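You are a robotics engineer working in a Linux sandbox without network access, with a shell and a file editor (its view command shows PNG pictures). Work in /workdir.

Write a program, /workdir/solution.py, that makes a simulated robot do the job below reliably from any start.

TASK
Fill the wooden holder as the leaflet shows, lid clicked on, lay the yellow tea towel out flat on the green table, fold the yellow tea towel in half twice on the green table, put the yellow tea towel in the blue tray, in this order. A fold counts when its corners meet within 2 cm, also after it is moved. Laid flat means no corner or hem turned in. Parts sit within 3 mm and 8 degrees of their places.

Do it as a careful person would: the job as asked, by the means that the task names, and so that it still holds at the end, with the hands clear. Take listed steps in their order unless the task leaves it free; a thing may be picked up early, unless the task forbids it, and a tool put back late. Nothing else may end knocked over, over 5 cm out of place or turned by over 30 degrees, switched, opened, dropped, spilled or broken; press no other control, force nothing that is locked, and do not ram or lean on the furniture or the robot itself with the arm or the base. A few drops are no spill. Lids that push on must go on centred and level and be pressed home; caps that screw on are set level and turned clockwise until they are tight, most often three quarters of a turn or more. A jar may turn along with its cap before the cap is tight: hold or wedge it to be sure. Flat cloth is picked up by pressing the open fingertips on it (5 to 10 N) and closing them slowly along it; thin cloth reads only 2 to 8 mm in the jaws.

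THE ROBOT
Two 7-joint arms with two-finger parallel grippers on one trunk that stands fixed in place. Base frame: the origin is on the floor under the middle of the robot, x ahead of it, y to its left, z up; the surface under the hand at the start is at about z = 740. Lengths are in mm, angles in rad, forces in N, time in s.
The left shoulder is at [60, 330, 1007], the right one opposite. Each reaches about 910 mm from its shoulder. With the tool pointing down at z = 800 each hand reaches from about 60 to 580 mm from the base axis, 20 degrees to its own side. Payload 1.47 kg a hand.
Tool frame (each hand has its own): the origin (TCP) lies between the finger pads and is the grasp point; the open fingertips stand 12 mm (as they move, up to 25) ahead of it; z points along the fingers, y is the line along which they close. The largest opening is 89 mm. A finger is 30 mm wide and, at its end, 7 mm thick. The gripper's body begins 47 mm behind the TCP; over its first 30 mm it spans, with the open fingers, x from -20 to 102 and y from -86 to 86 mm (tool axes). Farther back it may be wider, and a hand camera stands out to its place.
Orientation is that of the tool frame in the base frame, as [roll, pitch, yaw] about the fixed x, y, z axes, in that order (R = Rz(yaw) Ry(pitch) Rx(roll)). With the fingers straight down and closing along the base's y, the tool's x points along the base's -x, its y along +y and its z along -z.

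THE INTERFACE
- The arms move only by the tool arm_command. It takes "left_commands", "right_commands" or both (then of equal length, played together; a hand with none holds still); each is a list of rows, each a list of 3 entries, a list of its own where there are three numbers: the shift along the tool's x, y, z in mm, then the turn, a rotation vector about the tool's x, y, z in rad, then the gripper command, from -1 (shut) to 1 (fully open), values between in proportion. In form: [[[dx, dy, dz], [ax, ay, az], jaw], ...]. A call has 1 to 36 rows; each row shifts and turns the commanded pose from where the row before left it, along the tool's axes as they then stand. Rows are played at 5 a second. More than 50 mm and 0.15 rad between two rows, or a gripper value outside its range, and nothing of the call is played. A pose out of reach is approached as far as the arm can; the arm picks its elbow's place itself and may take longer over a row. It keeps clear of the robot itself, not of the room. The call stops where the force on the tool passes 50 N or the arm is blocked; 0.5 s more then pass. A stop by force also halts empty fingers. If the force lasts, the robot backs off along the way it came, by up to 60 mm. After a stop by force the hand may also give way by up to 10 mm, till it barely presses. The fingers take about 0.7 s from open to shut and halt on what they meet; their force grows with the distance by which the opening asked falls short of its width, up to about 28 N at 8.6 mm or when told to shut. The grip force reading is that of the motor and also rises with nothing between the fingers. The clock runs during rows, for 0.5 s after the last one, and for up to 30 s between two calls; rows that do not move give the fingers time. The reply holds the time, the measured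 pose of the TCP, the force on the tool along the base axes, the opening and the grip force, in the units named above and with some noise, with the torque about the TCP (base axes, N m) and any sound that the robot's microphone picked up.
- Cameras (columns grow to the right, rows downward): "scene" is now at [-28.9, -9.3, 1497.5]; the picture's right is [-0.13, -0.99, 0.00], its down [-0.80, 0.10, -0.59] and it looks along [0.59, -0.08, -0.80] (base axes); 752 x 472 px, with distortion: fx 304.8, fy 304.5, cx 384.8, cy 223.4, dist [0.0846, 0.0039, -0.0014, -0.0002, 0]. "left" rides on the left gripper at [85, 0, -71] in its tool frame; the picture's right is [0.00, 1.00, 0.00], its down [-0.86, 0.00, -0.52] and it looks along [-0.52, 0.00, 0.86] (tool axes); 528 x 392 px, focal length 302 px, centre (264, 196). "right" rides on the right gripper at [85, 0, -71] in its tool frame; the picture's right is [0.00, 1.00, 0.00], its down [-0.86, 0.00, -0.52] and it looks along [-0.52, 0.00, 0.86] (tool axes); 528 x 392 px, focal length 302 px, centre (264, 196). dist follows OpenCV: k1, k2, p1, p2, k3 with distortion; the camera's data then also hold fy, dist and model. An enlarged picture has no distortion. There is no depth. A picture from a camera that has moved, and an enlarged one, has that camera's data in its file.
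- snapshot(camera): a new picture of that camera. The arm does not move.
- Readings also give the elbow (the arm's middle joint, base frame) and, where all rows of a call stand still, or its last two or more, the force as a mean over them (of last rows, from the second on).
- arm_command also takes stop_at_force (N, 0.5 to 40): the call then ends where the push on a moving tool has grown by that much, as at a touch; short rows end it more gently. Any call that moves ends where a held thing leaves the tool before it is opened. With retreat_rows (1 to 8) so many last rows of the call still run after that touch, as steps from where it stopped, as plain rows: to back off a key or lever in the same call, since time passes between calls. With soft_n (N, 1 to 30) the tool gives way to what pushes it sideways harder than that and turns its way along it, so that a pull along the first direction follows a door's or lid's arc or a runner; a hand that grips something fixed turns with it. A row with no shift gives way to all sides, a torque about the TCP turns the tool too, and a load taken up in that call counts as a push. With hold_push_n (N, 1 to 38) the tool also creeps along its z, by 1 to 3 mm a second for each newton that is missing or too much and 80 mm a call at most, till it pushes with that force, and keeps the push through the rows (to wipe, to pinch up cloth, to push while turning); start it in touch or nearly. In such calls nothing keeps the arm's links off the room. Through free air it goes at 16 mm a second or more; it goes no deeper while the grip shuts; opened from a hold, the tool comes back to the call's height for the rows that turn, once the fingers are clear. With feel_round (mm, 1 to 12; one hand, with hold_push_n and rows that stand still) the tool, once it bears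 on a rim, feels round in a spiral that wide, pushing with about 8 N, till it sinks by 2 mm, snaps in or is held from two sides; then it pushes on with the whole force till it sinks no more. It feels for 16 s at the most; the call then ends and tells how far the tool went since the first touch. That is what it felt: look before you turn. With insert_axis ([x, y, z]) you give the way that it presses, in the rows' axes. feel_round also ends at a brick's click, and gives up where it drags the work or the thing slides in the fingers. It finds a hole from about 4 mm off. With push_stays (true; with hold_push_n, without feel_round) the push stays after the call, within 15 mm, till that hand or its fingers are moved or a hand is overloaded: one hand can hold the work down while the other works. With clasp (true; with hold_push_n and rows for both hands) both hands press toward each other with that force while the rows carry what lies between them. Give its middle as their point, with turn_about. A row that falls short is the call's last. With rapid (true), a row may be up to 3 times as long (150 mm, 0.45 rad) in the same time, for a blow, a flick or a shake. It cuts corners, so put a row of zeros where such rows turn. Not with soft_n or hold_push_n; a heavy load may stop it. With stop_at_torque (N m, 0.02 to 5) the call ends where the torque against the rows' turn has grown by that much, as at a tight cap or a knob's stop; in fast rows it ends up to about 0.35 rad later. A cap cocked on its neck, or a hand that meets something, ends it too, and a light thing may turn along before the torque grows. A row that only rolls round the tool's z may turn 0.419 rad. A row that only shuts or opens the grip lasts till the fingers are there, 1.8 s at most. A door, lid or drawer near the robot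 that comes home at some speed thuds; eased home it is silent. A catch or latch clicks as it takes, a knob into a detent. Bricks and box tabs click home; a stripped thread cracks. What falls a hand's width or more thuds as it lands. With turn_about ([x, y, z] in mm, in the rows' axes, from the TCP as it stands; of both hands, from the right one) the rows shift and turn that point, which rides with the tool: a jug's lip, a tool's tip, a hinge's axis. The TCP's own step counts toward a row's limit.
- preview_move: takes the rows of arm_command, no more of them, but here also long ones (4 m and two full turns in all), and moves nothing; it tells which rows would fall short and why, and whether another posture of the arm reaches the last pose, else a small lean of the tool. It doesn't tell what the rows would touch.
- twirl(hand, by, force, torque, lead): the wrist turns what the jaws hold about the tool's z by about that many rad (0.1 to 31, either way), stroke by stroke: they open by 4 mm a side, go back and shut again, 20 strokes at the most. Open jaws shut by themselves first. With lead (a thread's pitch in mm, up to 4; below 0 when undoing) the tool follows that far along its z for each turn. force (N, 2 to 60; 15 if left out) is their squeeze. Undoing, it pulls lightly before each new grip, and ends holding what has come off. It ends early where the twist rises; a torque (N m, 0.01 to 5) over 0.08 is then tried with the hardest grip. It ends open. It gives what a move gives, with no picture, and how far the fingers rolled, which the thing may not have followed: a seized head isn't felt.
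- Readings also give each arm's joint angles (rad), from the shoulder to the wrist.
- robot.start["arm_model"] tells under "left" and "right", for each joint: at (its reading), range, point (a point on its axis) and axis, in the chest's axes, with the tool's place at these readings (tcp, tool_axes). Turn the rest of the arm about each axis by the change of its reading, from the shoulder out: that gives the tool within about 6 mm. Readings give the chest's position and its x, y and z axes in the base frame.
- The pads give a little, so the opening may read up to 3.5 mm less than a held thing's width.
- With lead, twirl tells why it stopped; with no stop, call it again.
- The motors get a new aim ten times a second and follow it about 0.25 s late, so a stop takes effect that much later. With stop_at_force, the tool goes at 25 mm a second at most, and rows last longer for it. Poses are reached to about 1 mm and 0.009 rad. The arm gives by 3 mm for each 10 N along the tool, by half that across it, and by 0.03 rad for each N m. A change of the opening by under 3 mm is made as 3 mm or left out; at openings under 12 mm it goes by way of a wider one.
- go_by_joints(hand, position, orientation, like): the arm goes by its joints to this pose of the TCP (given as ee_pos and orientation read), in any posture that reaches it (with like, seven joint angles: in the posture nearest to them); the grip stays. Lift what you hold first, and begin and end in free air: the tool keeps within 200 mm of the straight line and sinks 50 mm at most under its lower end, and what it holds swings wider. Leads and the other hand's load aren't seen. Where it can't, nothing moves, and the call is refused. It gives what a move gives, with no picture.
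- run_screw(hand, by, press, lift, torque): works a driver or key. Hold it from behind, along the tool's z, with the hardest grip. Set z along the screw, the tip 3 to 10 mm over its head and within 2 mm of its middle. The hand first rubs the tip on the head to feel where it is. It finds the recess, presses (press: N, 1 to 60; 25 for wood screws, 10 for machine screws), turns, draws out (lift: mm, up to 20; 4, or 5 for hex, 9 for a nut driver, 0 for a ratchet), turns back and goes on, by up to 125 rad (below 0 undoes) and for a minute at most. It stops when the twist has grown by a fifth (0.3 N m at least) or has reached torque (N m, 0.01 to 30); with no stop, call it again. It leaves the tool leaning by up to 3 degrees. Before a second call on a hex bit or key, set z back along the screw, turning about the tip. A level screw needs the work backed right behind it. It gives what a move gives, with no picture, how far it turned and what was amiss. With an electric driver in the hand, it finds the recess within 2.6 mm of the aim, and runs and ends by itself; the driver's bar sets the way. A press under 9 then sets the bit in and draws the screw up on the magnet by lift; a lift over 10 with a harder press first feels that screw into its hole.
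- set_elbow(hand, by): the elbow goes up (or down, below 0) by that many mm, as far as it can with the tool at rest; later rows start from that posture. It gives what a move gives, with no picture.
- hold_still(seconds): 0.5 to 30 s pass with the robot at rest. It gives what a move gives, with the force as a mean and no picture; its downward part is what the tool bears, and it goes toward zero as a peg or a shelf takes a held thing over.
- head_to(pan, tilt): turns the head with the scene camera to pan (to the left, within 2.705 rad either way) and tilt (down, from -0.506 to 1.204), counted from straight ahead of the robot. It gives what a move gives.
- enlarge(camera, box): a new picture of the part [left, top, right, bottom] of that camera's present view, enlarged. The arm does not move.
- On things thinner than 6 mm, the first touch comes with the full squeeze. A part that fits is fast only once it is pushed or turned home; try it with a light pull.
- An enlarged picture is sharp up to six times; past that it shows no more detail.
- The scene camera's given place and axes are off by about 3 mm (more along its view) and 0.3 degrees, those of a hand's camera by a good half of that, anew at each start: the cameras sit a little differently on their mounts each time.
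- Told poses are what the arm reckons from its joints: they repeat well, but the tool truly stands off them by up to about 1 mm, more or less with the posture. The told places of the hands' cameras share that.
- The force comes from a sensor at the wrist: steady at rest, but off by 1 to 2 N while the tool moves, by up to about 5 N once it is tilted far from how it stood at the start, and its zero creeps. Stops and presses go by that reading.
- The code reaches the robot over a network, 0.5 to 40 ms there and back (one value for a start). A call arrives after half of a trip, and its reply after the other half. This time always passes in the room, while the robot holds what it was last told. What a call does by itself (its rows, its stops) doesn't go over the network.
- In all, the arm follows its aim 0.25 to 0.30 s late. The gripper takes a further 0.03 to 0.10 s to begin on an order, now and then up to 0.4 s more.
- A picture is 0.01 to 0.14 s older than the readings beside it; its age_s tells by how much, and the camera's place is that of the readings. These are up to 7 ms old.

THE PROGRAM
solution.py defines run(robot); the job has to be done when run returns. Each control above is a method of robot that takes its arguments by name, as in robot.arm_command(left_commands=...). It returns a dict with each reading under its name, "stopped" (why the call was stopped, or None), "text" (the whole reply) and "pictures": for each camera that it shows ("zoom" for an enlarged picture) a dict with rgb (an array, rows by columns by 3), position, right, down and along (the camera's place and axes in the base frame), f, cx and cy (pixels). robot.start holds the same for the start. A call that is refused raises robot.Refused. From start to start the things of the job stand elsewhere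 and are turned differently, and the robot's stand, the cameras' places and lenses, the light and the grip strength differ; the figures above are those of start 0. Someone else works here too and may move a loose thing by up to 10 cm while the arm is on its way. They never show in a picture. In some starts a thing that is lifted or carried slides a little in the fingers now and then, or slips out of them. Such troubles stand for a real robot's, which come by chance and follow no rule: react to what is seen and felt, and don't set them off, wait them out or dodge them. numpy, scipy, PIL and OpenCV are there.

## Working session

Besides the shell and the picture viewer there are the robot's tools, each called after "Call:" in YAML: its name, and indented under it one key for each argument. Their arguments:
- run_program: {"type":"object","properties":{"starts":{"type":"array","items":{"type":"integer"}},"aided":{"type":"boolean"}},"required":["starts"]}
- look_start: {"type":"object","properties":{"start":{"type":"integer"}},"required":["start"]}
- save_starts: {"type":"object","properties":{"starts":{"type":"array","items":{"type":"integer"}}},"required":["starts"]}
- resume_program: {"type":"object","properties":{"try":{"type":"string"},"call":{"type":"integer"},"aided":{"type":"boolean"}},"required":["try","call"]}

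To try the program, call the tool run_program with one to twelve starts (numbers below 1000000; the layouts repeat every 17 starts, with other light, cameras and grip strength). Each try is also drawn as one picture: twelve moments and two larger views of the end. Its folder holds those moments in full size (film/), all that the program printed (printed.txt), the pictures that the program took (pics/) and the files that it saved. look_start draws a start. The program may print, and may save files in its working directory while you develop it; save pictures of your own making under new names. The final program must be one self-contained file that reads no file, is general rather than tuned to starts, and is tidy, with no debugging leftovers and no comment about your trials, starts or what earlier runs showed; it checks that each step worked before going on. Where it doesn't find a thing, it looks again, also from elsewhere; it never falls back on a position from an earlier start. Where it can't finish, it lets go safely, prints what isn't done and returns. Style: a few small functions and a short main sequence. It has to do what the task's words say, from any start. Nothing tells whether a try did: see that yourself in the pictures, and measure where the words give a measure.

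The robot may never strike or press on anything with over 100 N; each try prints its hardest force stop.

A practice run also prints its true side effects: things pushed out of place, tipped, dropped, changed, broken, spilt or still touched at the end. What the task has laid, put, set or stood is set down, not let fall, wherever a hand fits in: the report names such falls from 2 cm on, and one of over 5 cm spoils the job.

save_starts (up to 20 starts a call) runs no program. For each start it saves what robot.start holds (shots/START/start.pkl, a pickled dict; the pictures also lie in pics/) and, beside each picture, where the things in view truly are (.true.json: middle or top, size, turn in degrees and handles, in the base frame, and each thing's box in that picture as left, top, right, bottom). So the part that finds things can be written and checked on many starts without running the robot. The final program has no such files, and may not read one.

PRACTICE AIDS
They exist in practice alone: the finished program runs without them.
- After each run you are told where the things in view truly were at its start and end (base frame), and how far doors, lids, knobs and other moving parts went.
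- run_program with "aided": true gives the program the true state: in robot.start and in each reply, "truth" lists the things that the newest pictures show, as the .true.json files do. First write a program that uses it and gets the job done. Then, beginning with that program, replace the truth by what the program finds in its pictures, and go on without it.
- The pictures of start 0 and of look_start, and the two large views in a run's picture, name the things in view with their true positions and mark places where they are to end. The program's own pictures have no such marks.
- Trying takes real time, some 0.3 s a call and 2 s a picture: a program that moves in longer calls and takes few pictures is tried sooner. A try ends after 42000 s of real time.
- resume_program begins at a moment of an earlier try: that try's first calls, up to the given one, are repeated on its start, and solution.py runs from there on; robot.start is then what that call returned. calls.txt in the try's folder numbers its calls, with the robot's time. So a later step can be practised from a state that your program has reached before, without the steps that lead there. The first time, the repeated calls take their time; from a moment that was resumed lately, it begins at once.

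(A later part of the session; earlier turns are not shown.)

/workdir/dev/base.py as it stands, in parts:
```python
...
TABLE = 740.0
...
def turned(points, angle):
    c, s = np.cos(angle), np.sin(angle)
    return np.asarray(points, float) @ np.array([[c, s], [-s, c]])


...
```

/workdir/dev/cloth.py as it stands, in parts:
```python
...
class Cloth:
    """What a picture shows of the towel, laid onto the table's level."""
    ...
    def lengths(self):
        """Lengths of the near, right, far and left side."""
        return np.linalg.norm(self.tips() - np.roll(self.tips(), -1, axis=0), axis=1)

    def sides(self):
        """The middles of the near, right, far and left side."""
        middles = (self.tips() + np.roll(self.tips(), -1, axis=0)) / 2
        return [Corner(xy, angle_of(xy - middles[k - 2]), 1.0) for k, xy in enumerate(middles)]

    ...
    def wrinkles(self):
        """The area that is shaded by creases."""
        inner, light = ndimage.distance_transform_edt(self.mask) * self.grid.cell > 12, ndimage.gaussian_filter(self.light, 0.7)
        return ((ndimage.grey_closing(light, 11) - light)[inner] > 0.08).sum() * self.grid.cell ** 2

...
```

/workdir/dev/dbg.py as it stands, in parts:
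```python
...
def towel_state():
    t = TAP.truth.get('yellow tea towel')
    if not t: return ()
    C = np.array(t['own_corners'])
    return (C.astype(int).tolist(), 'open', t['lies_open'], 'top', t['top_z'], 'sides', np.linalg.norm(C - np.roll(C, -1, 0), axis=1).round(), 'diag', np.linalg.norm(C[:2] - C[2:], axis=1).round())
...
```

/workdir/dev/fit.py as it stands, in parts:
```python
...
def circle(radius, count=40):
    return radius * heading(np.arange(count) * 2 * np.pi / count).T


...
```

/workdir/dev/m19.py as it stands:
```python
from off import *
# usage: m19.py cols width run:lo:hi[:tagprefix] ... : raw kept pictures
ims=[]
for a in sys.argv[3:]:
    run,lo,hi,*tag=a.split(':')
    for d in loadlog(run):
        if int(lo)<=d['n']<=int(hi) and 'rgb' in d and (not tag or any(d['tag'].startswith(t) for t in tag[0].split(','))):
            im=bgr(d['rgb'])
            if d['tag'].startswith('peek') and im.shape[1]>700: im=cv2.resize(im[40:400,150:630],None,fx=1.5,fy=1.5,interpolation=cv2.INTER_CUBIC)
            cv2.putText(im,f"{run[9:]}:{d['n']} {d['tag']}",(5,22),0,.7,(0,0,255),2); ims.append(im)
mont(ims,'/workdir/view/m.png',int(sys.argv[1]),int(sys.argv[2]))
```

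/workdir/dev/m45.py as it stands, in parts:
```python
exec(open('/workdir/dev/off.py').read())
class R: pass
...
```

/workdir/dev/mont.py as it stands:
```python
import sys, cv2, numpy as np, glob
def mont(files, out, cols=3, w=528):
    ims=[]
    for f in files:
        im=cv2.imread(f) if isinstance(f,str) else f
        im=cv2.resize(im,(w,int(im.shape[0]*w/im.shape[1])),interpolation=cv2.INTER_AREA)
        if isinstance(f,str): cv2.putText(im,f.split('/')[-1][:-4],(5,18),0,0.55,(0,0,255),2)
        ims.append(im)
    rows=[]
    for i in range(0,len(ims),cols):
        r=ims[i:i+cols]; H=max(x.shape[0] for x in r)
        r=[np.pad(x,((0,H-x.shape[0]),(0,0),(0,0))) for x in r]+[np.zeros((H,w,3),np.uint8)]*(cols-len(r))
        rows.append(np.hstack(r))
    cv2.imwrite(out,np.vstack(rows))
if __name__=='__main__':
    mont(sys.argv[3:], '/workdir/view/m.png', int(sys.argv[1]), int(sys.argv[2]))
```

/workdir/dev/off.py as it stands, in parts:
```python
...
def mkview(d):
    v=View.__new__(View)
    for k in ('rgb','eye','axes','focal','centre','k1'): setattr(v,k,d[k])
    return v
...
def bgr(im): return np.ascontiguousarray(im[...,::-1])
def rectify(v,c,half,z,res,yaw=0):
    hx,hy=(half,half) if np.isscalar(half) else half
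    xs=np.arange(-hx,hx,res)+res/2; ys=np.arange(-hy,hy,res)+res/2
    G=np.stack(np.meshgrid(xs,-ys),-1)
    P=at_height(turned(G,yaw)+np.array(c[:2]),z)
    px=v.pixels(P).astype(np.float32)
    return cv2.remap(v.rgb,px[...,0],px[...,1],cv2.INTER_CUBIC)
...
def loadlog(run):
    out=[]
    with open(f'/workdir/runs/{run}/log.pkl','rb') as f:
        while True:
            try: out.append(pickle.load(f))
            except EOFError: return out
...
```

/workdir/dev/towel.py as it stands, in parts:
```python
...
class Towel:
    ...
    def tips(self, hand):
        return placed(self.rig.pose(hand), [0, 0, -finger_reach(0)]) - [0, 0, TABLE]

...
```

Call:
resume_program:
  try: "042_start104"
  call: 314
  aided: true

```text
start 104: the program ran to its end; ended at 666 s after 79 calls; force stops 0; side effects: none; picture: runs/069_start104/film.png
truly, at the start (base frame, mm): wooden holder middle [686.0, 314.0, 769.0], turned -99.0 degrees; large pastry ring middle [475.0, 295.0, 748.0], turned 10.0 degrees; medium pastry ring middle [542.0, 523.0, 748.0], turned 18.0 degrees; small pastry ring middle [546.0, 115.0, 748.0], turned -160.0 degrees; tiny pastry ring middle [547.0, 214.0, 748.0], turned 79.0 degrees; round cake stamp middle [638.0, 472.0, 765.0], turned 109.0 degrees; square cake stamp middle [575.0, 409.0, 765.0], turned -58.0 degrees; triangular cake stamp middle [462.0, 562.0, 765.0], turned -26.0 degrees; oblong cake stamp middle [518.0, 374.0, 765.0], turned -89.0 degrees; dye pot middle [405.0, 73.0, 755.0], turned 179.0 degrees; dye pot lid middle [450.0, 388.0, 746.0], turned -165.0 degrees; yellow tea towel middle [530.0, -25.0, 760.0], its own corners [[450.0, -92.0, 741.0], [601.0, -119.0, 745.0], [663.0, 38.0, 741.0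], [505.0, 100.0, 741.0]], 25% lying open; green table top [715.0, 0.0, 740.0], turned -90.0 degrees; tray top [595.0, -363.0, 744.0], turned -114.0 degrees
truly, at the end (base frame, mm): wooden holder middle [686.0, 314.0, 769.0], turned -99.0 degrees; large pastry ring middle [698.0, 392.0, 766.0], turned 17.0 degrees; medium pastry ring middle [698.0, 392.0, 776.0], turned 2.0 degrees; small pastry ring middle [698.0, 391.0, 786.0], turned 120.0 degrees; tiny pastry ring middle [698.0, 391.0, 796.0], turned 99.0 degrees; round cake stamp middle [664.0, 336.0, 775.0], turned 81.0 degrees; square cake stamp middle [714.0, 329.0, 775.0], turned -99.0 degrees; triangular cake stamp middle [659.0, 284.0, 775.0], turned -99.0 degrees; oblong cake stamp middle [706.0, 277.0, 775.0], turned -99.0 degrees; dye pot middle [672.0, 228.0, 765.0], turned -154.0 degrees; dye pot lid middle [672.0, 228.0, 781.0], turned 178.0 degrees; yellow tea towel middle [581.0, -389.0, 747.0], its own corners [[455.0, -427.0, 745.0], [451.0, -428.0, 749.0], [452.0, -415.0, 750.0], [457.0, -413.0, 745.0]], 27% lying open; green table top [715.0, 0.0, 740.0], turned -90.0 degrees; tray top [571.0, -397.0, 744.0], turned -108.0 degrees; blue tray middle [571.0, -397.0, 752.0], turned -108.0 degrees
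```

```bash
cd /workdir; cut -c1-230 runs/069_*/notes.txt | tail -n +11; python3 dev/m19.py 4 350 "069_start104:30:1000:hand,close,fold2,tray,jutted"
```

```text
[33 589s] FOLD2 area 39 [224. 159. 222. 173.] [0.7, 0.65, 0.57, 0.24] [[418, 29, 742], [416, 30, 744], [427, 32, 746], [433, 32, 741]] open 0.27 top 753.0 sides [ 3. 11.  8. 15.] diag [10. 17.]
[33 589s] folded? 2 False [0.24, 0.65, 0.7, 0.57] 110.94
[33 589s] jutting? [504.13 -83.03] 50.3 -1.58 375.83
[43 608s] JUTTED area 35 [164. 211. 155. 210.] [0.78, 0.64, 0.24, 0.24] [[347, -169, 739], [346, -172, 741], [345, -161, 741], [346, -155, 732]] open 0.26 top 752.0 sides [ 4. 11. 11. 16.] diag [ 8. 19.]
[43 608s] jutting? [463.12 -91.69] 9.29 -0.01 375.83
[53 624s] JUTTED area 34 [164. 206. 156. 202.] [0.75, 0.65, 0.25, 0.24] [[343, -171, 732], [342, -173, 734], [341, -162, 734], [345, -157, 724]] open 0.26 top 753.0 sides [ 3. 11. 12. 16.] diag [ 9. 19.]
[53 624s] jutting? [456.66 -92.33] 2.83 -0.0 375.83
[56 633s]   under across [46. 47. 48. 44.] along [-64. -66. -55. -50.] z [ -8.  -6.  -6. -16.] w 30.0 88.8
[58 635s]   raised across [50. 50. 51. 53.] along [-62. -64. -53. -47.] z [19. 23. 28. 18.] w 30.0 88.8
[60 637s]   shut across [12. 11.  5. 15.] along [-61. -63. -54. -45.] z [17. 21. 33. 14.] w 30.0 4.9
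[65 650s]   carried [[695, -495, 961], [696, -503, 969], [708, -500, 983], [698, -481, 962]] open 0.09 top 985.0 sides [11. 19. 30. 14.] diag [26. 23.]
[68 655s]   carried [[509, -442, 821], [509, -445, 826], [519, -440, 839], [512, -428, 821]] open 0.22 top 841.0 sides [ 6. 17. 23. 14.] diag [21. 18.]
[71 657s]   carried [[460, -428, 768], [460, -430, 773], [468, -423, 783], [464, -415, 769]] open 0.25 top 784.0 sides [ 5. 15. 17. 14.] diag [18. 16.]
[73 659s]    release at [array([ 481.59, -370.08,   43.58])]
[79 666s] TRAY area 40 [165. 237. 157. 240.] [0.68, 0.48, 0.36, 0.16] [[455, -427, 745], [451, -428, 749], [452, -415, 750], [457, -413, 745]] open 0.27 top 761.0 sides [ 6. 13.  7. 14.] diag [13. 17.]
[79 666s] in tray? -2.66 39551.56 [165.45 237.05 156.84 239.76]
[79 666s] real 604.86
```

View /workdir/view/m.png

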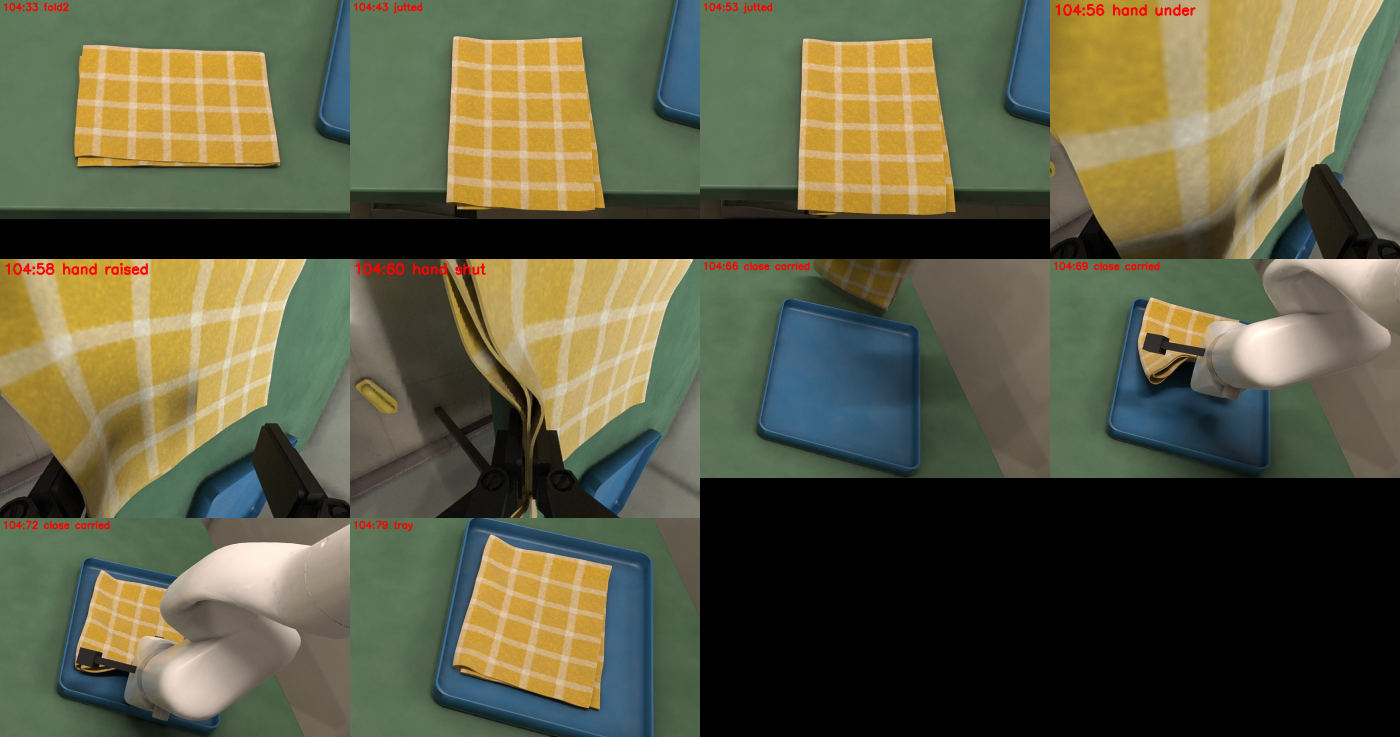

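```bash
cd /workdir; grep -h -E "FOLD2|  shut across|around" runs/05[4-9]_*/notes.txt runs/06[0-9]_*/notes.txt | grep -v "30.0" | cut -c1-200 | sed 's/^\[[^]]*\] //' | grep -E "FOLD2" ; echo; grep -h -E "side right|draped" runs/06[0-9]_*/notes.txt | cut -c1-170; python3 dev/m41.py 050 | cut -c1-200 | tail -50
```

```text
FOLD2 area 40 [225. 159. 222. 173.] [0.7, 0.59, 0.5, 0.27] [[411, 22, 741], [413, 27, 744], [423, 29, 746], [426, 30, 741]] open 0.27 top 752.0 sides [ 6. 10.  6. 17.] diag [15. 14.]
FOLD2 area 40 [230. 161. 224. 167.] [0.76, 0.73, 0.71, 0.26] [[420, 23, 741], [424, 34, 743], [429, 32, 745], [434, 30, 741]] open 0.27 top 757.0 sides [12.  6.  7. 16.] diag [13. 11.]
FOLD2 area 40 [223. 158. 223. 176.] [0.73, 0.47, 0.41, 0.21] [[403, 10, 741], [403, 14, 743], [418, 19, 744], [421, 19, 741]] open 0.28 top 758.0 sides [ 4. 16.  4. 20.] diag [18. 19.]
FOLD2 area 39 [229. 159. 222. 163.] [0.62, 0.57, 0.55, 0.32] [[411, 26, 741], [415, 32, 744], [424, 34, 746], [423, 30, 741]] open 0.27 top 753.0 sides [ 8.  9.  6. 13.] diag [16.  9.]
FOLD2 area 39 [226. 159. 224. 167.] [0.75, 0.56, 0.53, 0.27] [[413, 26, 742], [413, 29, 744], [423, 31, 746], [425, 30, 741]] open 0.27 top 753.0 sides [ 4. 10.  5. 13.] diag [12. 12.]
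FOLD2 area 39 [223. 159. 224. 166.] [0.7, 0.66, 0.53, 0.37] [[418, 22, 742], [419, 27, 743], [429, 29, 746], [430, 25, 741]] open 0.27 top 753.0 sides [ 5. 11.  6. 12.] diag [14. 11.]
FOLD2 area 39 [227. 161. 222. 166.] [0.73, 0.68, 0.59, 0.32] [[421, 31, 741], [422, 35, 744], [429, 35, 746], [432, 32, 741]] open 0.27 top 751.0 sides [ 5.  7.  7. 11.] diag [10. 11.]
FOLD2 area 39 [231. 159. 223. 163.] [0.7, 0.67, 0.54, 0.3] [[420, 28, 741], [422, 36, 743], [429, 36, 746], [429, 31, 741]] open 0.26 top 753.0 sides [8. 8. 7. 9.] diag [13.  9.]
FOLD2 area 39 [224. 161. 223. 169.] [0.72, 0.72, 0.64, 0.33] [[423, 31, 741], [424, 34, 744], [432, 35, 746], [435, 33, 741]] open 0.26 top 753.0 sides [ 4.  8.  6. 12.] diag [11. 11.]
FOLD2 area 39 [225. 161. 223. 169.] [0.74, 0.71, 0.67, 0.33] [[423, 31, 741], [424, 34, 744], [432, 35, 746], [435, 33, 741]] open 0.26 top 753.0 sides [ 4.  8.  6. 12.] diag [11. 11.]
FOLD2 area 39 [226. 158. 223. 169.] [0.65, 0.31, 0.21, 0.2] [[423, 31, 741], [424, 34, 744], [431, 31, 746], [434, 33, 741]] open 0.27 top 771.0 sides [ 4.  8.  6. 11.] diag [ 9. 10.]
FOLD2 area 38 [227. 159. 218. 172.] [0.58, 0.31, 0.21, 0.17] [[467, 28, 741], [468, 32, 744], [477, 27, 746], [479, 30, 741]] open 0.25 top 770.0 sides [ 5. 10.  6. 12.] diag [11. 12.]
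FOLD2 area 39 [225. 160. 222. 167.] [0.71, 0.67, 0.5, 0.33] [[421, 31, 741], [422, 35, 744], [430, 35, 746], [432, 33, 741]] open 0.27 top 754.0 sides [ 5.  8.  6. 11.] diag [11. 11.]
FOLD2 area 39 [227. 160. 222. 166.] [0.72, 0.58, 0.45, 0.34] [[420, 31, 741], [421, 35, 744], [431, 35, 746], [431, 33, 741]] open 0.27 top 755.0 sides [ 5. 10.  5. 11.] diag [13. 11.]
FOLD2 area 39 [226. 161. 223. 168.] [0.64, 0.57, 0.41, 0.29] [[417, 31, 741], [418, 35, 744], [428, 35, 746], [428, 33, 741]] open 0.27 top 756.0 sides [ 5. 10.  5. 11.] diag [13. 11.]
FOLD2 area 39 [227. 161. 223. 166.] [0.71, 0.6, 0.39, 0.31] [[417, 31, 741], [418, 35, 744], [429, 34, 746], [428, 33, 741]] open 0.27 top 755.0 sides [ 5. 11.  5. 11.] diag [13. 11.]
FOLD2 area 39 [226. 160. 223. 167.] [0.73, 0.69, 0.51, 0.32] [[427, 34, 742], [427, 36, 744], [436, 37, 746], [438, 34, 741]] open 0.26 top 752.0 sides [ 3.  9.  6. 11.] diag [10. 12.]
FOLD2 area 39 [227. 161. 223. 166.] [0.7, 0.64, 0.58, 0.26] [[423, 31, 741], [424, 36, 744], [433, 37, 746], [434, 33, 741]] open 0.26 top 752.0 sides [ 6.  9.  6. 11.] diag [13. 11.]
FOLD2 area 39 [224. 159. 222. 173.] [0.7, 0.65, 0.57, 0.24] [[418, 29, 742], [416, 30, 744], [427, 32, 746], [433, 32, 741]] open 0.27 top 753.0 sides [ 3. 11.  8. 15.] diag [10. 17.]

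[5 536s] side right [637.94  18.93] [-3.09  1.23] -0.19 [[446, 219, 741], [381, -91, 741], [384, -91, 743], [445, 220, 743]] open 0.51 top 747.0 sides [317.   4. 317.   2
[23 569s]   draped 162.02 [[526, 144, 800], [520, 150, 805], [504, 148, 813], [536, 142, 808]] open 0.06 top 968.0 sides [10. 18. 33. 13.] diag [26. 18.]
[35 595s] side right [ 500.87 -196.41] [-4.75  2.24] -1.6 [[421, 31, 741], [422, 35, 744], [429, 35, 746], [432, 32, 741]] open 0.27 top 751.0 sides [ 5.  7.  7. 11.] dia
[5 536s] side right [637.94  18.93] [-2.35  1.12] -0.19 [[446, 219, 741], [381, -91, 741], [384, -91, 743], [445, 220, 743]] open 0.51 top 747.0 sides [317.   4. 317.   2
[23 573s]   draped 162.49 [[526, 143, 799], [521, 153, 804], [500, 152, 814], [541, 142, 807]] open 0.06 top 966.0 sides [12. 23. 43. 17.] diag [31. 23.]
[35 597s] side right [505.2   30.04] [-4.45  8.73] 1.57 [[420, 28, 741], [422, 36, 743], [429, 36, 746], [429, 31, 741]] open 0.26 top 753.0 sides [8. 8. 7. 9.] diag [13.
[5 536s] side right [637.94  18.93] [-3.07  1.29] -0.19 [[446, 219, 741], [381, -91, 741], [384, -91, 743], [445, 220, 743]] open 0.51 top 747.0 sides [317.   4. 317.   2
[23 569s]   draped 162.73 [[527, 146, 801], [518, 149, 804], [504, 149, 815], [536, 144, 810]] open 0.06 top 968.0 sides [10. 18. 33. 13.] diag [27. 20.]
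[5 536s] side right [637.53  18.67] [-2.44  1.26] -0.2 [[446, 219, 741], [381, -91, 741], [384, -91, 743], [445, 220, 743]] open 0.51 top 747.0 sides [317.   4. 317.   2.
[23 568s]   draped 162.71 [[524, 147, 800], [517, 152, 804], [499, 150, 814], [537, 144, 809]] open 0.06 top 968.0 sides [ 9. 21. 39. 16.] diag [29. 22.]
[5 536s] side right [637.94  18.93] [-2.33  1.24] -0.19 [[446, 219, 741], [381, -91, 741], [384, -91, 743], [445, 220, 743]] open 0.51 top 747.0 sides [317.   4. 317.   2
[23 569s]   draped 162.14 [[525, 147, 802], [515, 150, 805], [499, 150, 816], [536, 146, 811]] open 0.06 top 970.0 sides [11. 19. 38. 14.] diag [30. 22.]
[35 592s] side right [ 502.44 -195.74] [-7.81  0.27] -1.61 [[427, 34, 742], [427, 36, 744], [436, 37, 746], [438, 34, 741]] open 0.26 top 752.0 sides [ 3.  9.  6. 11.] di
[51 614s] side right [ 539.77 -347.14] [ 2.59 34.12] -1.89 [[532, -136, 742], [534, -133, 744], [542, -136, 746], [543, -138, 741]] open 0.2 top 788.0 sides [ 4.  9.  5. 
[61 623s] side right [ 553.68 -304.34] [-10.63  -7.85] -1.89 [[537, -125, 742], [538, -122, 744], [546, -125, 746], [547, -128, 741]] open 0.21 top 787.0 sides [ 4.  9.  
[5 536s] side right [637.94  18.93] [-2.33  1.24] -0.19 [[446, 219, 741], [381, -91, 741], [384, -91, 743], [445, 220, 743]] open 0.51 top 747.0 sides [317.   4. 317.   2
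[23 574s]   draped 162.81 [[520, 146, 801], [512, 151, 805], [501, 151, 816], [537, 145, 810]] open 0.06 top 969.0 sides [10. 16. 37. 19.] diag [25. 26.]
[5 536s] side right [637.58  18.77] [-2.47  1.32] -0.2 [[446, 219, 741], [381, -91, 741], [384, -91, 743], [445, 220, 743]] open 0.51 top 747.0 sides [317.   4. 317.   2.
[23 570s]   draped 161.77 [[524, 144, 797], [513, 146, 797], [500, 151, 812], [540, 144, 809]] open 0.06 top 965.0 sides [11. 20. 41. 20.] diag [29. 30.]
start119 [337 | l L446 fromnear +2.7 | r L444 fromnear +3.1 w[2.5, 2.0] | dz(far-near) +7 -2 | fin [ 3  1 -1] [-1  4 -1]
start119 [598 | l L453 fromnear +3.1 | r L454 fromnear +3.1 w[2.5, 2.8] | dz(far-near) +15 +2 | fin [17 -2 -5] [ 4  5 -2]
start119 [731 | l L454 fromnear +2.1 | r L456 fromnear +4.0 w[2.5, 2.8] | dz(far-near) +1 +1 | fin [-1 -4 -5] [ 1 -6 -2]
start120 [555 | l L433 fromnear -0.8 | r L446 fromnear -6.8 w[2.5, 2.5] | dz(far-near) +40 -2 | fin [44 14  5] [ 5 27 -2]
start120 [693 | l L438 fromnear +1.8 | r L455 fromnear +4.3 w[2.5, 2.5] | dz(far-near) +2 +4 | fin [-2 -5 -4] [ 3 -7 -3]
start122 [409 | l L443 fromnear +1.9 | r L456 fromnear +3.2 w[2.6, 2.6] | dz(far-near) +1 +0 | fin [-1 -4 -7] [ 1 -8 -2]
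start122 [644 | l L451 fromnear +2.2 | r L454 fromnear +0.9 w[2.9, 2.6] | dz(far-near) +1 +2 | fin [ 2  1 -3] [ 1 -3 -1]
start123 [387 | l L449 fromnear +1.3 | r L453 fromnear -1.7 w[2.9, 2.3] | dz(far-near) +2 +2 | fin [ 3 -1 -3] [-1  0 -3]
start124 [378 | l L449 fromnear -3.9 | r L456 fromnear +0.9 w[2.4, 2.8] | dz(far-near) -20 +1 | fin [-19 -10  -3] [  2 -18  -1]
start125 [389 | l L419 fromnear +0.3 | r L412 fromnear -6.9 w[2.4, 2.4] | dz(far-near) -8 -7 | fin [-11 -11   0] [-10 -24 -13]
start125 [486 | l L452 fromnear +2.7 | r L437 fromnear +1.4 w[2.4, 2.4] | dz(far-near) +5 +15 | fin [ 2  4 -2] [18 10  0]
start125 [752 | l L448 fromnear -0.4 | r L446 fromnear +0.5 w[2.4, 2.4] | dz(far-near) -19 +4 | fin [-23 -19   1] [ -3 -36 -10]
start126 [406 | l L455 fromnear +1.5 | r L454 fromnear +2.1 w[2.7, 2.7] | dz(far-near) -1 +1 | fin [-1 -5 -1] [-1 -9 -2]
start126 [587 | l L450 fromnear +0.4 | r L455 fromnear +3.5 w[2.3, 2.3] | dz(far-near) -8 +1 | fin [-18 -17   3] [  1 -20  -1]
start126 [668 | l L452 fromnear +0.5 | r L453 fromnear +2.2 w[2.7, 2.3] | dz(far-near) +2 +3 | fin [-11   0  -8] [ 2 -5 -1]
start127 [440 | l L449 fromnear +1.6 | r L401 fromnear -3.0 w[2.8, 2.8] | dz(far-near) +2 +4 | fin [ 2  2 -1] [ 2  0 -2]
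start128 [576 | l L449 fromnear +2.9 | r L457 fromnear +3.6 w[2.5, 2.9] | dz(far-near) +3 +1 | fin [ 3  2 -3] [ 1  1 -2]
start129 [295 | l L451 fromnear +1.1 | r L438 fromnear +3.9 w[2.3, 2.0] | dz(far-near) +2 +10 | fin [ 3  3 -2] [-2  1 -2]
start129 [747 | l L452 fromnear +1.0 | r L445 fromnear +1.9 w[2.9, 2.9] | dz(far-near) +0 +3 | fin [ 3  8 -4] [ 0  0 -2]
start130 [456 | l L432 fromnear -2.7 | r L454 fromnear +1.3 w[2.7, 2.7] | dz(far-near) +11 +0 | fin [-2 -3 -3] [ 0 -4 -1]
```

```bash
cd /workdir; grep -c . dev/towel.py; grep -n "has_tray_moved" dev/towel.py; for d in runs/04[6-9]_* runs/050_*; do grep -A1 -h "FOLD1" $d/notes.txt | grep -v '^--' | sed 's/^\[\([0-9]*\)[^]]*\] /\1 /' | paste - - | sed -E 's/\[\[.*\]\] open//; s/diag.*folded\?//; s/FOLD1 area//' | sed "s/^/$(basename $d | cut -c10-) /" | cut -c1-190; done
```

```text
562
104 3  39 [225. 159. 223. 167.] [0.79, 0.77, 0.62, 0.36]  0.26 top 752.0 sides [ 2.  5.  8. 10.] diag [ 4. 10.]	5    band 166.09 -3.93
104 3  39 [225. 159. 223. 167.] [0.79, 0.76, 0.62, 0.36]  0.26 top 752.0 sides [ 2.  5.  8. 10.] diag [ 4. 10.]	5    band 165.97 -4.01
104 3  39 [225. 159. 223. 167.] [0.79, 0.76, 0.62, 0.36]  0.26 top 752.0 sides [ 2.  5.  8. 10.] diag [ 4. 10.]	5    band 165.04 -5.5
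119 361  74 [316. 224. 312. 224.] [0.72, 0.7, 0.66, 0.57]  0.52 top 751.0 sides [314.   4. 316.   3.]  1 True [0.57, 0.66, 0.7, 0.72] 0.0
119 622  75 [317. 231. 313. 235.] [0.88, 0.86, 0.76, 0.49]  0.5 top 756.0 sides [318.   7. 314.  18.]  1 False [0.76, 0.88, 0.86, 0.49] 0.0
119 755  75 [322. 231. 316. 225.] [0.87, 0.83, 0.78, 0.7]  0.52 top 747.0 sides [316.   6. 317.   6.]  1 True [0.78, 0.83, 0.87, 0.7] 0.0
120 577  79 [313. 227. 325. 262.] [0.78, 0.74, 0.39, 0.05, 0.04]  0.53 top 757.0 sides [316.  46. 312.  28.]  1 False [0.39, 0.74, 0.78, 0.04] 57.81
120 715  73 [317. 226. 320. 228.] [0.66, 0.55, 0.42, 0.19]  0.51 top 749.0 sides [314.   7. 313.   8.]  1 True [0.55, 0.42, 0.66, 0.19] 0.0
122 433  74 [317. 229. 316. 222.] [0.8, 0.75, 0.66, 0.59]  0.52 top 750.0 sides [317.   8. 313.   8.]  1 True [0.66, 0.59, 0.75, 0.8] 0.0
122 668  74 [314. 230. 314. 227.] [0.84, 0.84, 0.79, 0.75]  0.51 top 751.0 sides [314.   4. 318.   3.]  1 True [0.84, 0.79, 0.75, 0.84] 0.0
123 411  73 [314. 226. 309. 225.] [0.77, 0.71, 0.71, 0.68]  0.51 top 747.0 sides [314.   3. 315.   4.]  1 True [0.71, 0.71, 0.77, 0.68] 0.0
124 402  75 [314. 231. 312. 229.] [0.9, 0.51, 0.44, 0.07, 0.06]  0.52 top 757.0 sides [314.  18. 318.  22.]  1 True [0.07, 0.51, 0.9, 0.44] 320.31
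125 413  75 [326. 229. 319. 219.] [0.72, 0.68, 0.18, 0.13]  0.52 top 754.0 sides [317.  16. 304.  29.]  1 True [0.13, 0.18, 0.68, 0.72] 31.25
125 510  75 [317. 232. 314. 228.] [0.87, 0.85, 0.84, 0.8]  0.51 top 754.0 sides [315.   5. 306.  21.]  1 True [0.85, 0.84, 0.8, 0.87] 0.0
125 776  77 [338. 221. 316. 216.] [0.69, 0.32, 0.29, 0.05, 0.03]  0.53 top 759.0 sides [316.  30. 304.  37.]  1 False [0.05, 0.32, 0.29, 0.69] 521.88
126 430  75 [321. 231. 315. 225.] [0.88, 0.75, 0.74, 0.69]  0.52 top 749.0 sides [314.   9. 318.   5.]  1 True [0.75, 0.74, 0.88, 0.69] 0.0
126 611  76 [335. 224. 314. 217.] [0.41, 0.38, 0.28, 0.06, 0.03]  0.52 top 754.0 sides [316.  25. 317.  20.]  1 False [0.06, 0.41, 0.28, 0.38] 254.69
126 692  74 [314. 228. 310. 225.] [0.76, 0.43, 0.4, 0.2, 0.03]  0.51 top 754.0 sides [314.  14. 316.   5.]  1 True [0.2, 0.43, 0.76, 0.4] 181.25
127 464  74 [315. 226. 316. 230.] [0.84, 0.82, 0.74, 0.71]  0.51 top 750.0 sides [314.   3. 316.   3.]  1 True [0.82, 0.71, 0.74, 0.84] 0.0
128 600  73 [317. 223. 311. 226.] [0.73, 0.68, 0.67, 0.13]  0.51 top 750.0 sides [318.   2. 317.   5.]  1 True [0.67, 0.73, 0.13, 0.68] 0.0
129 319  73 [316. 220. 312. 231.] [0.7, 0.69, 0.66, 0.52]  0.51 top 752.0 sides [317.   3. 313.   5.]  1 True [0.7, 0.69, 0.52, 0.66] 0.0
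129 771  75 [315. 223. 318. 229.] [0.87, 0.81, 0.74, 0.52]  0.51 top 751.0 sides [308.   9. 316.   2.]  1 True [0.81, 0.52, 0.74, 0.87] 0.0
130 480  73 [317. 227. 312. 221.] [0.79, 0.7, 0.68, 0.52]  0.51 top 750.0 sides [316.   5. 315.   4.]  1 True [0.52, 0.68, 0.7, 0.79] 0.0
```

```bash
cd /workdir; cat > dev/m46.py <<'E'
exec(open('/workdir/dev/off.py').read())
ims=[]
for run,tag,k in [('069_start104','fold1',0),('069_start104','fold2',0),('050_start125','fold1',1),('069_start104','tray',0)]:
    e=[e for e in loadlog(run) if e['tag']==tag][k]; v=mkview(e); C=np.array(e['truth']['own_corners'],float)
    c=Cloth(v,e['low'],e['high']); m=c.tips().mean(0)
    im=bgr(rectify(v,m,190,TABLE+4,0.6,-np.pi/2)); 
    for j,p in enumerate(C):
        q=turned(p[:2]-m,np.pi/2); px=(int((q[0]+190)/0.6),int((190-q[1])/0.6)); cv2.circle(im,px,2,(0,0,255),-1); cv2.putText(im,str(j),px,0,0.4,(0,0,255))
    ims.append(im)
cv2.imwrite('/workdir/view/m.png',np.vstack([np.hstack(ims[:2]),np.hstack(ims[2:])]))
E
python3 dev/m46.py
```

```text
(no output)
```

View /workdir/view/m.png

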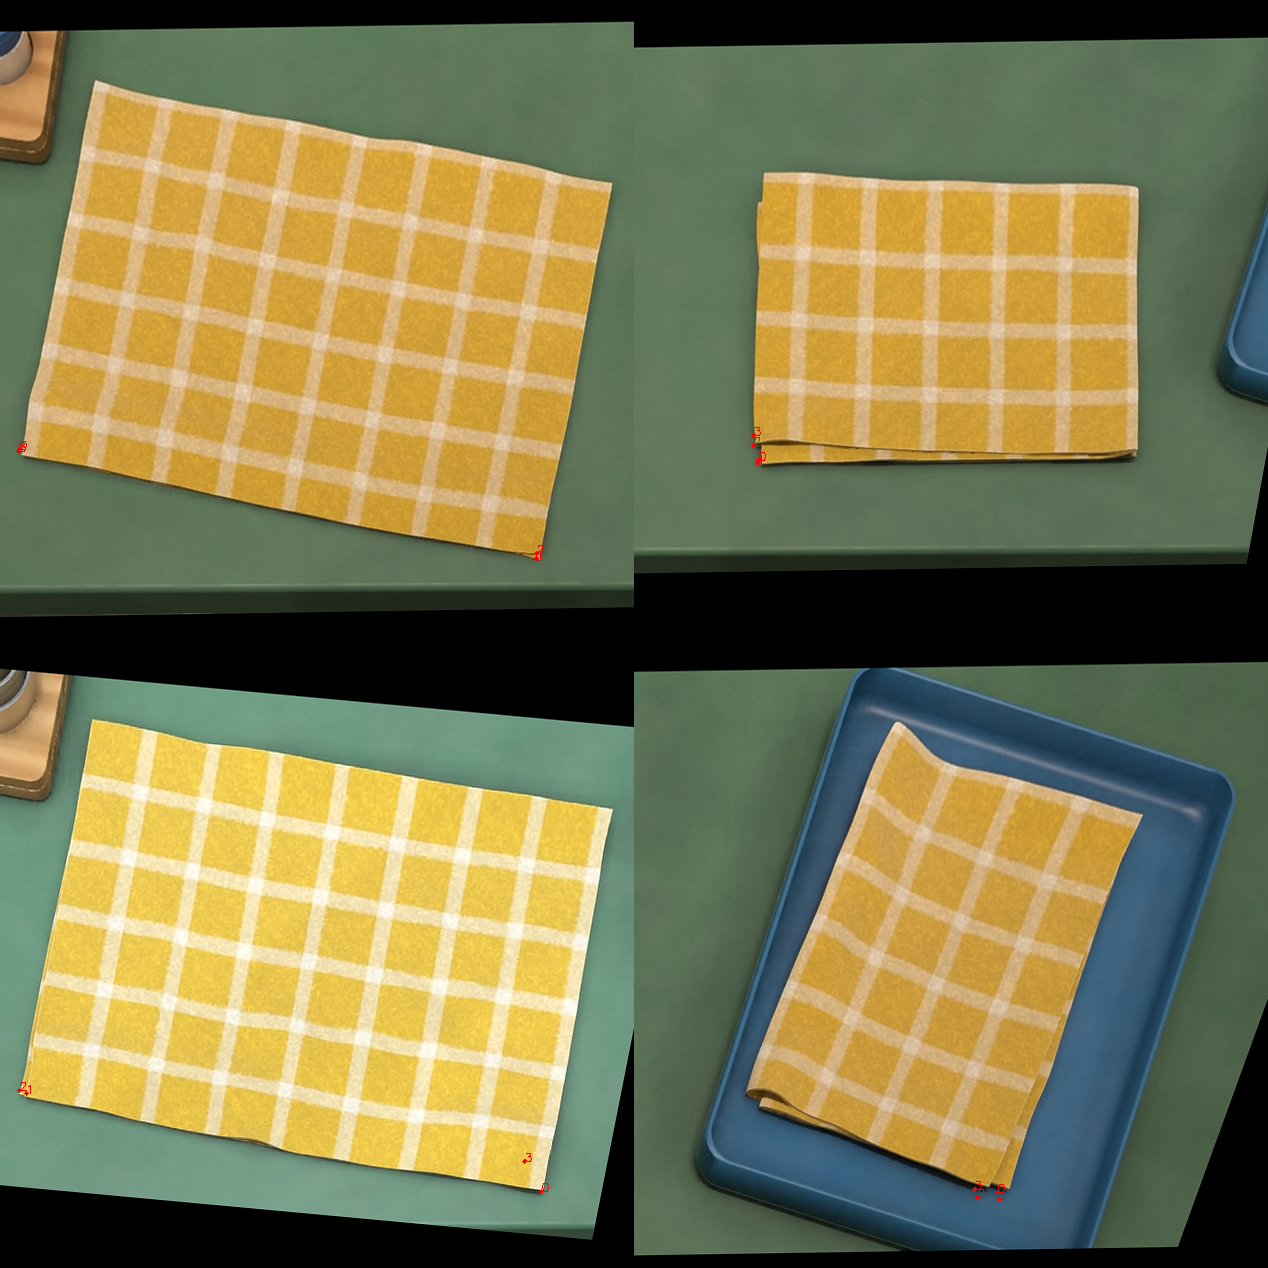

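```bash
cd /workdir; cat > dev/m47.py <<'E'
exec(open('/workdir/dev/off.py').read())
def note(*a): pass
def profile(c, n=7):
    near, right, far, left = c.sides()
    d, a = turned(c.grid.xy[c.mask] - (near.xy + far.xy) / 2, -far.outward).T
    w = np.linalg.norm(right.xy - left.xy) / 2 - 14
    return np.array([(abs(a - s) < 8).sum() * c.grid.cell ** 2 / 16 for s in np.linspace(w, -w, n)])
rows=[]
for run in sorted(sum((glob.glob(f'/workdir/runs/{p}*') for p in sys.argv[2:]),[])):
    run=os.path.basename(run); L=loadlog(run)
    for k,e in enumerate(L):
        if e['tag']!=sys.argv[1] or not e['truth']: continue
        v=mkview(e); C=np.array(e['truth']['own_corners'],float); c=Cloth(v,e['low'],e['high'])
        D=np.linalg.norm(C[:,None]-C[None],axis=-1)
        if sys.argv[1]=='fold1':
            o=np.argsort(-C[:,1]); g=(D[o[0],o[1]],D[o[2],o[3]])
        else: g=(D.max(),)
        h=''
        nx=[x for x in L[k+1:k+3] if x['tag']=='side']
        if nx and sys.argv[1]=='fold1':
            c2=Cloth(mkview(nx[0]),e['low'],e['high']); h=profile(c2).round().astype(int)
        rows.append((max(g),run[9:],e['n'],np.round(g).astype(int),int(e['truth']['top_z']),profile(c).round().astype(int),c.lengths().round().astype(int),int(c.wrinkles()),h))
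for r in sorted(rows,key=lambda r:r[0]): print(*r[1:])
E
python3 dev/m47.py fold1 050 069 042 041 040
```

```text
104 314 [3 3] 751 [233 230 234 235 237 237 235] [315 232 315 230] 0 [134 135 137 139 139 139 138]
127 464 [3 3] 750 [233 229 229 229 230 229 230] [315 226 316 230] 0 [134 135 135 137 136 136 138]
104 3 [2 4] 747 [230 229 231 232 235 234 231] [315 228 315 227] 3 [233 232 232 233 234 234 233]
122 668 [4 3] 751 [230 232 233 234 234 234 234] [314 230 314 227] 0 [135 136 137 139 139 138 138]
119 361 [3 4] 751 [231 229 229 230 231 231 229] [316 224 312 224] 0 [138 137 138 139 140 140 140]
108 508 [3 4] 747 [227 229 229 229 229 229 232] [319 228 315 222] 0 [136 137 137 136 137 135 133]
123 411 [4 3] 747 [230 228 228 229 229 230 230] [314 226 309 225] 0 [135 135 137 138 137 137 134]
112 336 [5 4] 747 [233 228 228 228 229 228 228] [316 225 312 229] 3 [138 139 141 141 141 140 139]
128 600 [5 2] 750 [230 229 229 229 228 231 233] [317 223 311 226] 0 [134 134 134 136 136 135 133]
129 319 [5 3] 752 [233 229 228 228 228 230 226] [316 220 312 231] 0 [131 132 133 134 135 136 135]
130 480 [5 4] 750 [226 228 228 230 227 228 233] [317 227 312 221] 0 [134 136 137 136 135 133 131]
112 616 [5 5] 757 [232 233 235 235 232 230 228] [317 222 312 227] 0 [141 142 143 143 143 141 140]
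115 605 [3 5] 748 [228 230 231 230 229 229 231] [316 222 316 224] 0 [135 134 135 135 133 132 132]
118 483 [5 6] 750 [228 232 228 229 226 226 234] [319 231 304 223] 0 [134 134 136 135 134 133 132]
108 637 [6 4] 748 [229 228 230 230 230 230 233] [316 229 316 225] 0 [131 133 132 132 132 131 130]
119 755 [6 6] 747 [230 231 233 233 231 231 234] [322 231 316 225] 0 [136 137 138 137 136 135 135]
110 350 [6 7] 765 [232 229 234 234 234 235 233] [314 229 313 230] 3 [136 136 136 135 135 135 134]
120 715 [7 8] 749 [230 227 228 231 231 232 232] [317 226 320 228] 0 [136 139 141 141 143 141 141]
122 433 [8 8] 750 [228 228 228 229 228 233 234] [317 229 316 222] 0 [136 135 136 135 136 136 135]
126 430 [5 9] 749 [229 229 230 230 230 231 235] [321 231 315 225] 0 [133 134 137 136 137 135 134]
129 771 [9 2] 751 [234 234 233 232 234 233 230] [315 223 318 229] 0 [135 136 137 138 137 136 135]
102 578 [13  8] 752 [226 229 229 229 230 232 236] [324 230 313 218] 0 [143 142 142 142 141 141 140]
126 692 [14  5] 754 [231 231 231 230 230 233 232] [314 228 310 225] 181 
106 407 [ 9 14] 770 [231 229 229 228 229 232 230] [314 228 306 226] 312 [132 134 133 135 136 136 137]
119 622 [18  7] 756 [240 233 232 235 236 236 236] [317 231 313 235] 0 
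125 510 [ 5 21] 754 [233 232 235 236 236 235 235] [317 232 314 228] 0 [137 137 139 140 139 138 138]
124 402 [22 18] 757 [234 235 230 230 232 234 237] [314 231 312 229] 320 
114 391 [ 7 23] 759 [228 231 232 231 232 235 234] [322 228 310 226] 26 [135 136 138 138 139 138 138]
126 611 [25 20] 754 [227 234 230 231 231 232 233] [335 224 314 217] 254 
125 413 [16 29] 754 [230 230 231 230 231 233 234] [326 229 319 219] 31 
125 776 [30 37] 759 [225 236 232 231 231 233 231] [338 221 316 216] 521 
120 577 [46 28] 757 [266 244 240 238 236 236 234] [313 227 325 262] 57 
117 488 [20 51] 765 [229 230 233 236 241 246 234] [315 231 310 224] 3175 [133 133 133 133 133 133 132]
```

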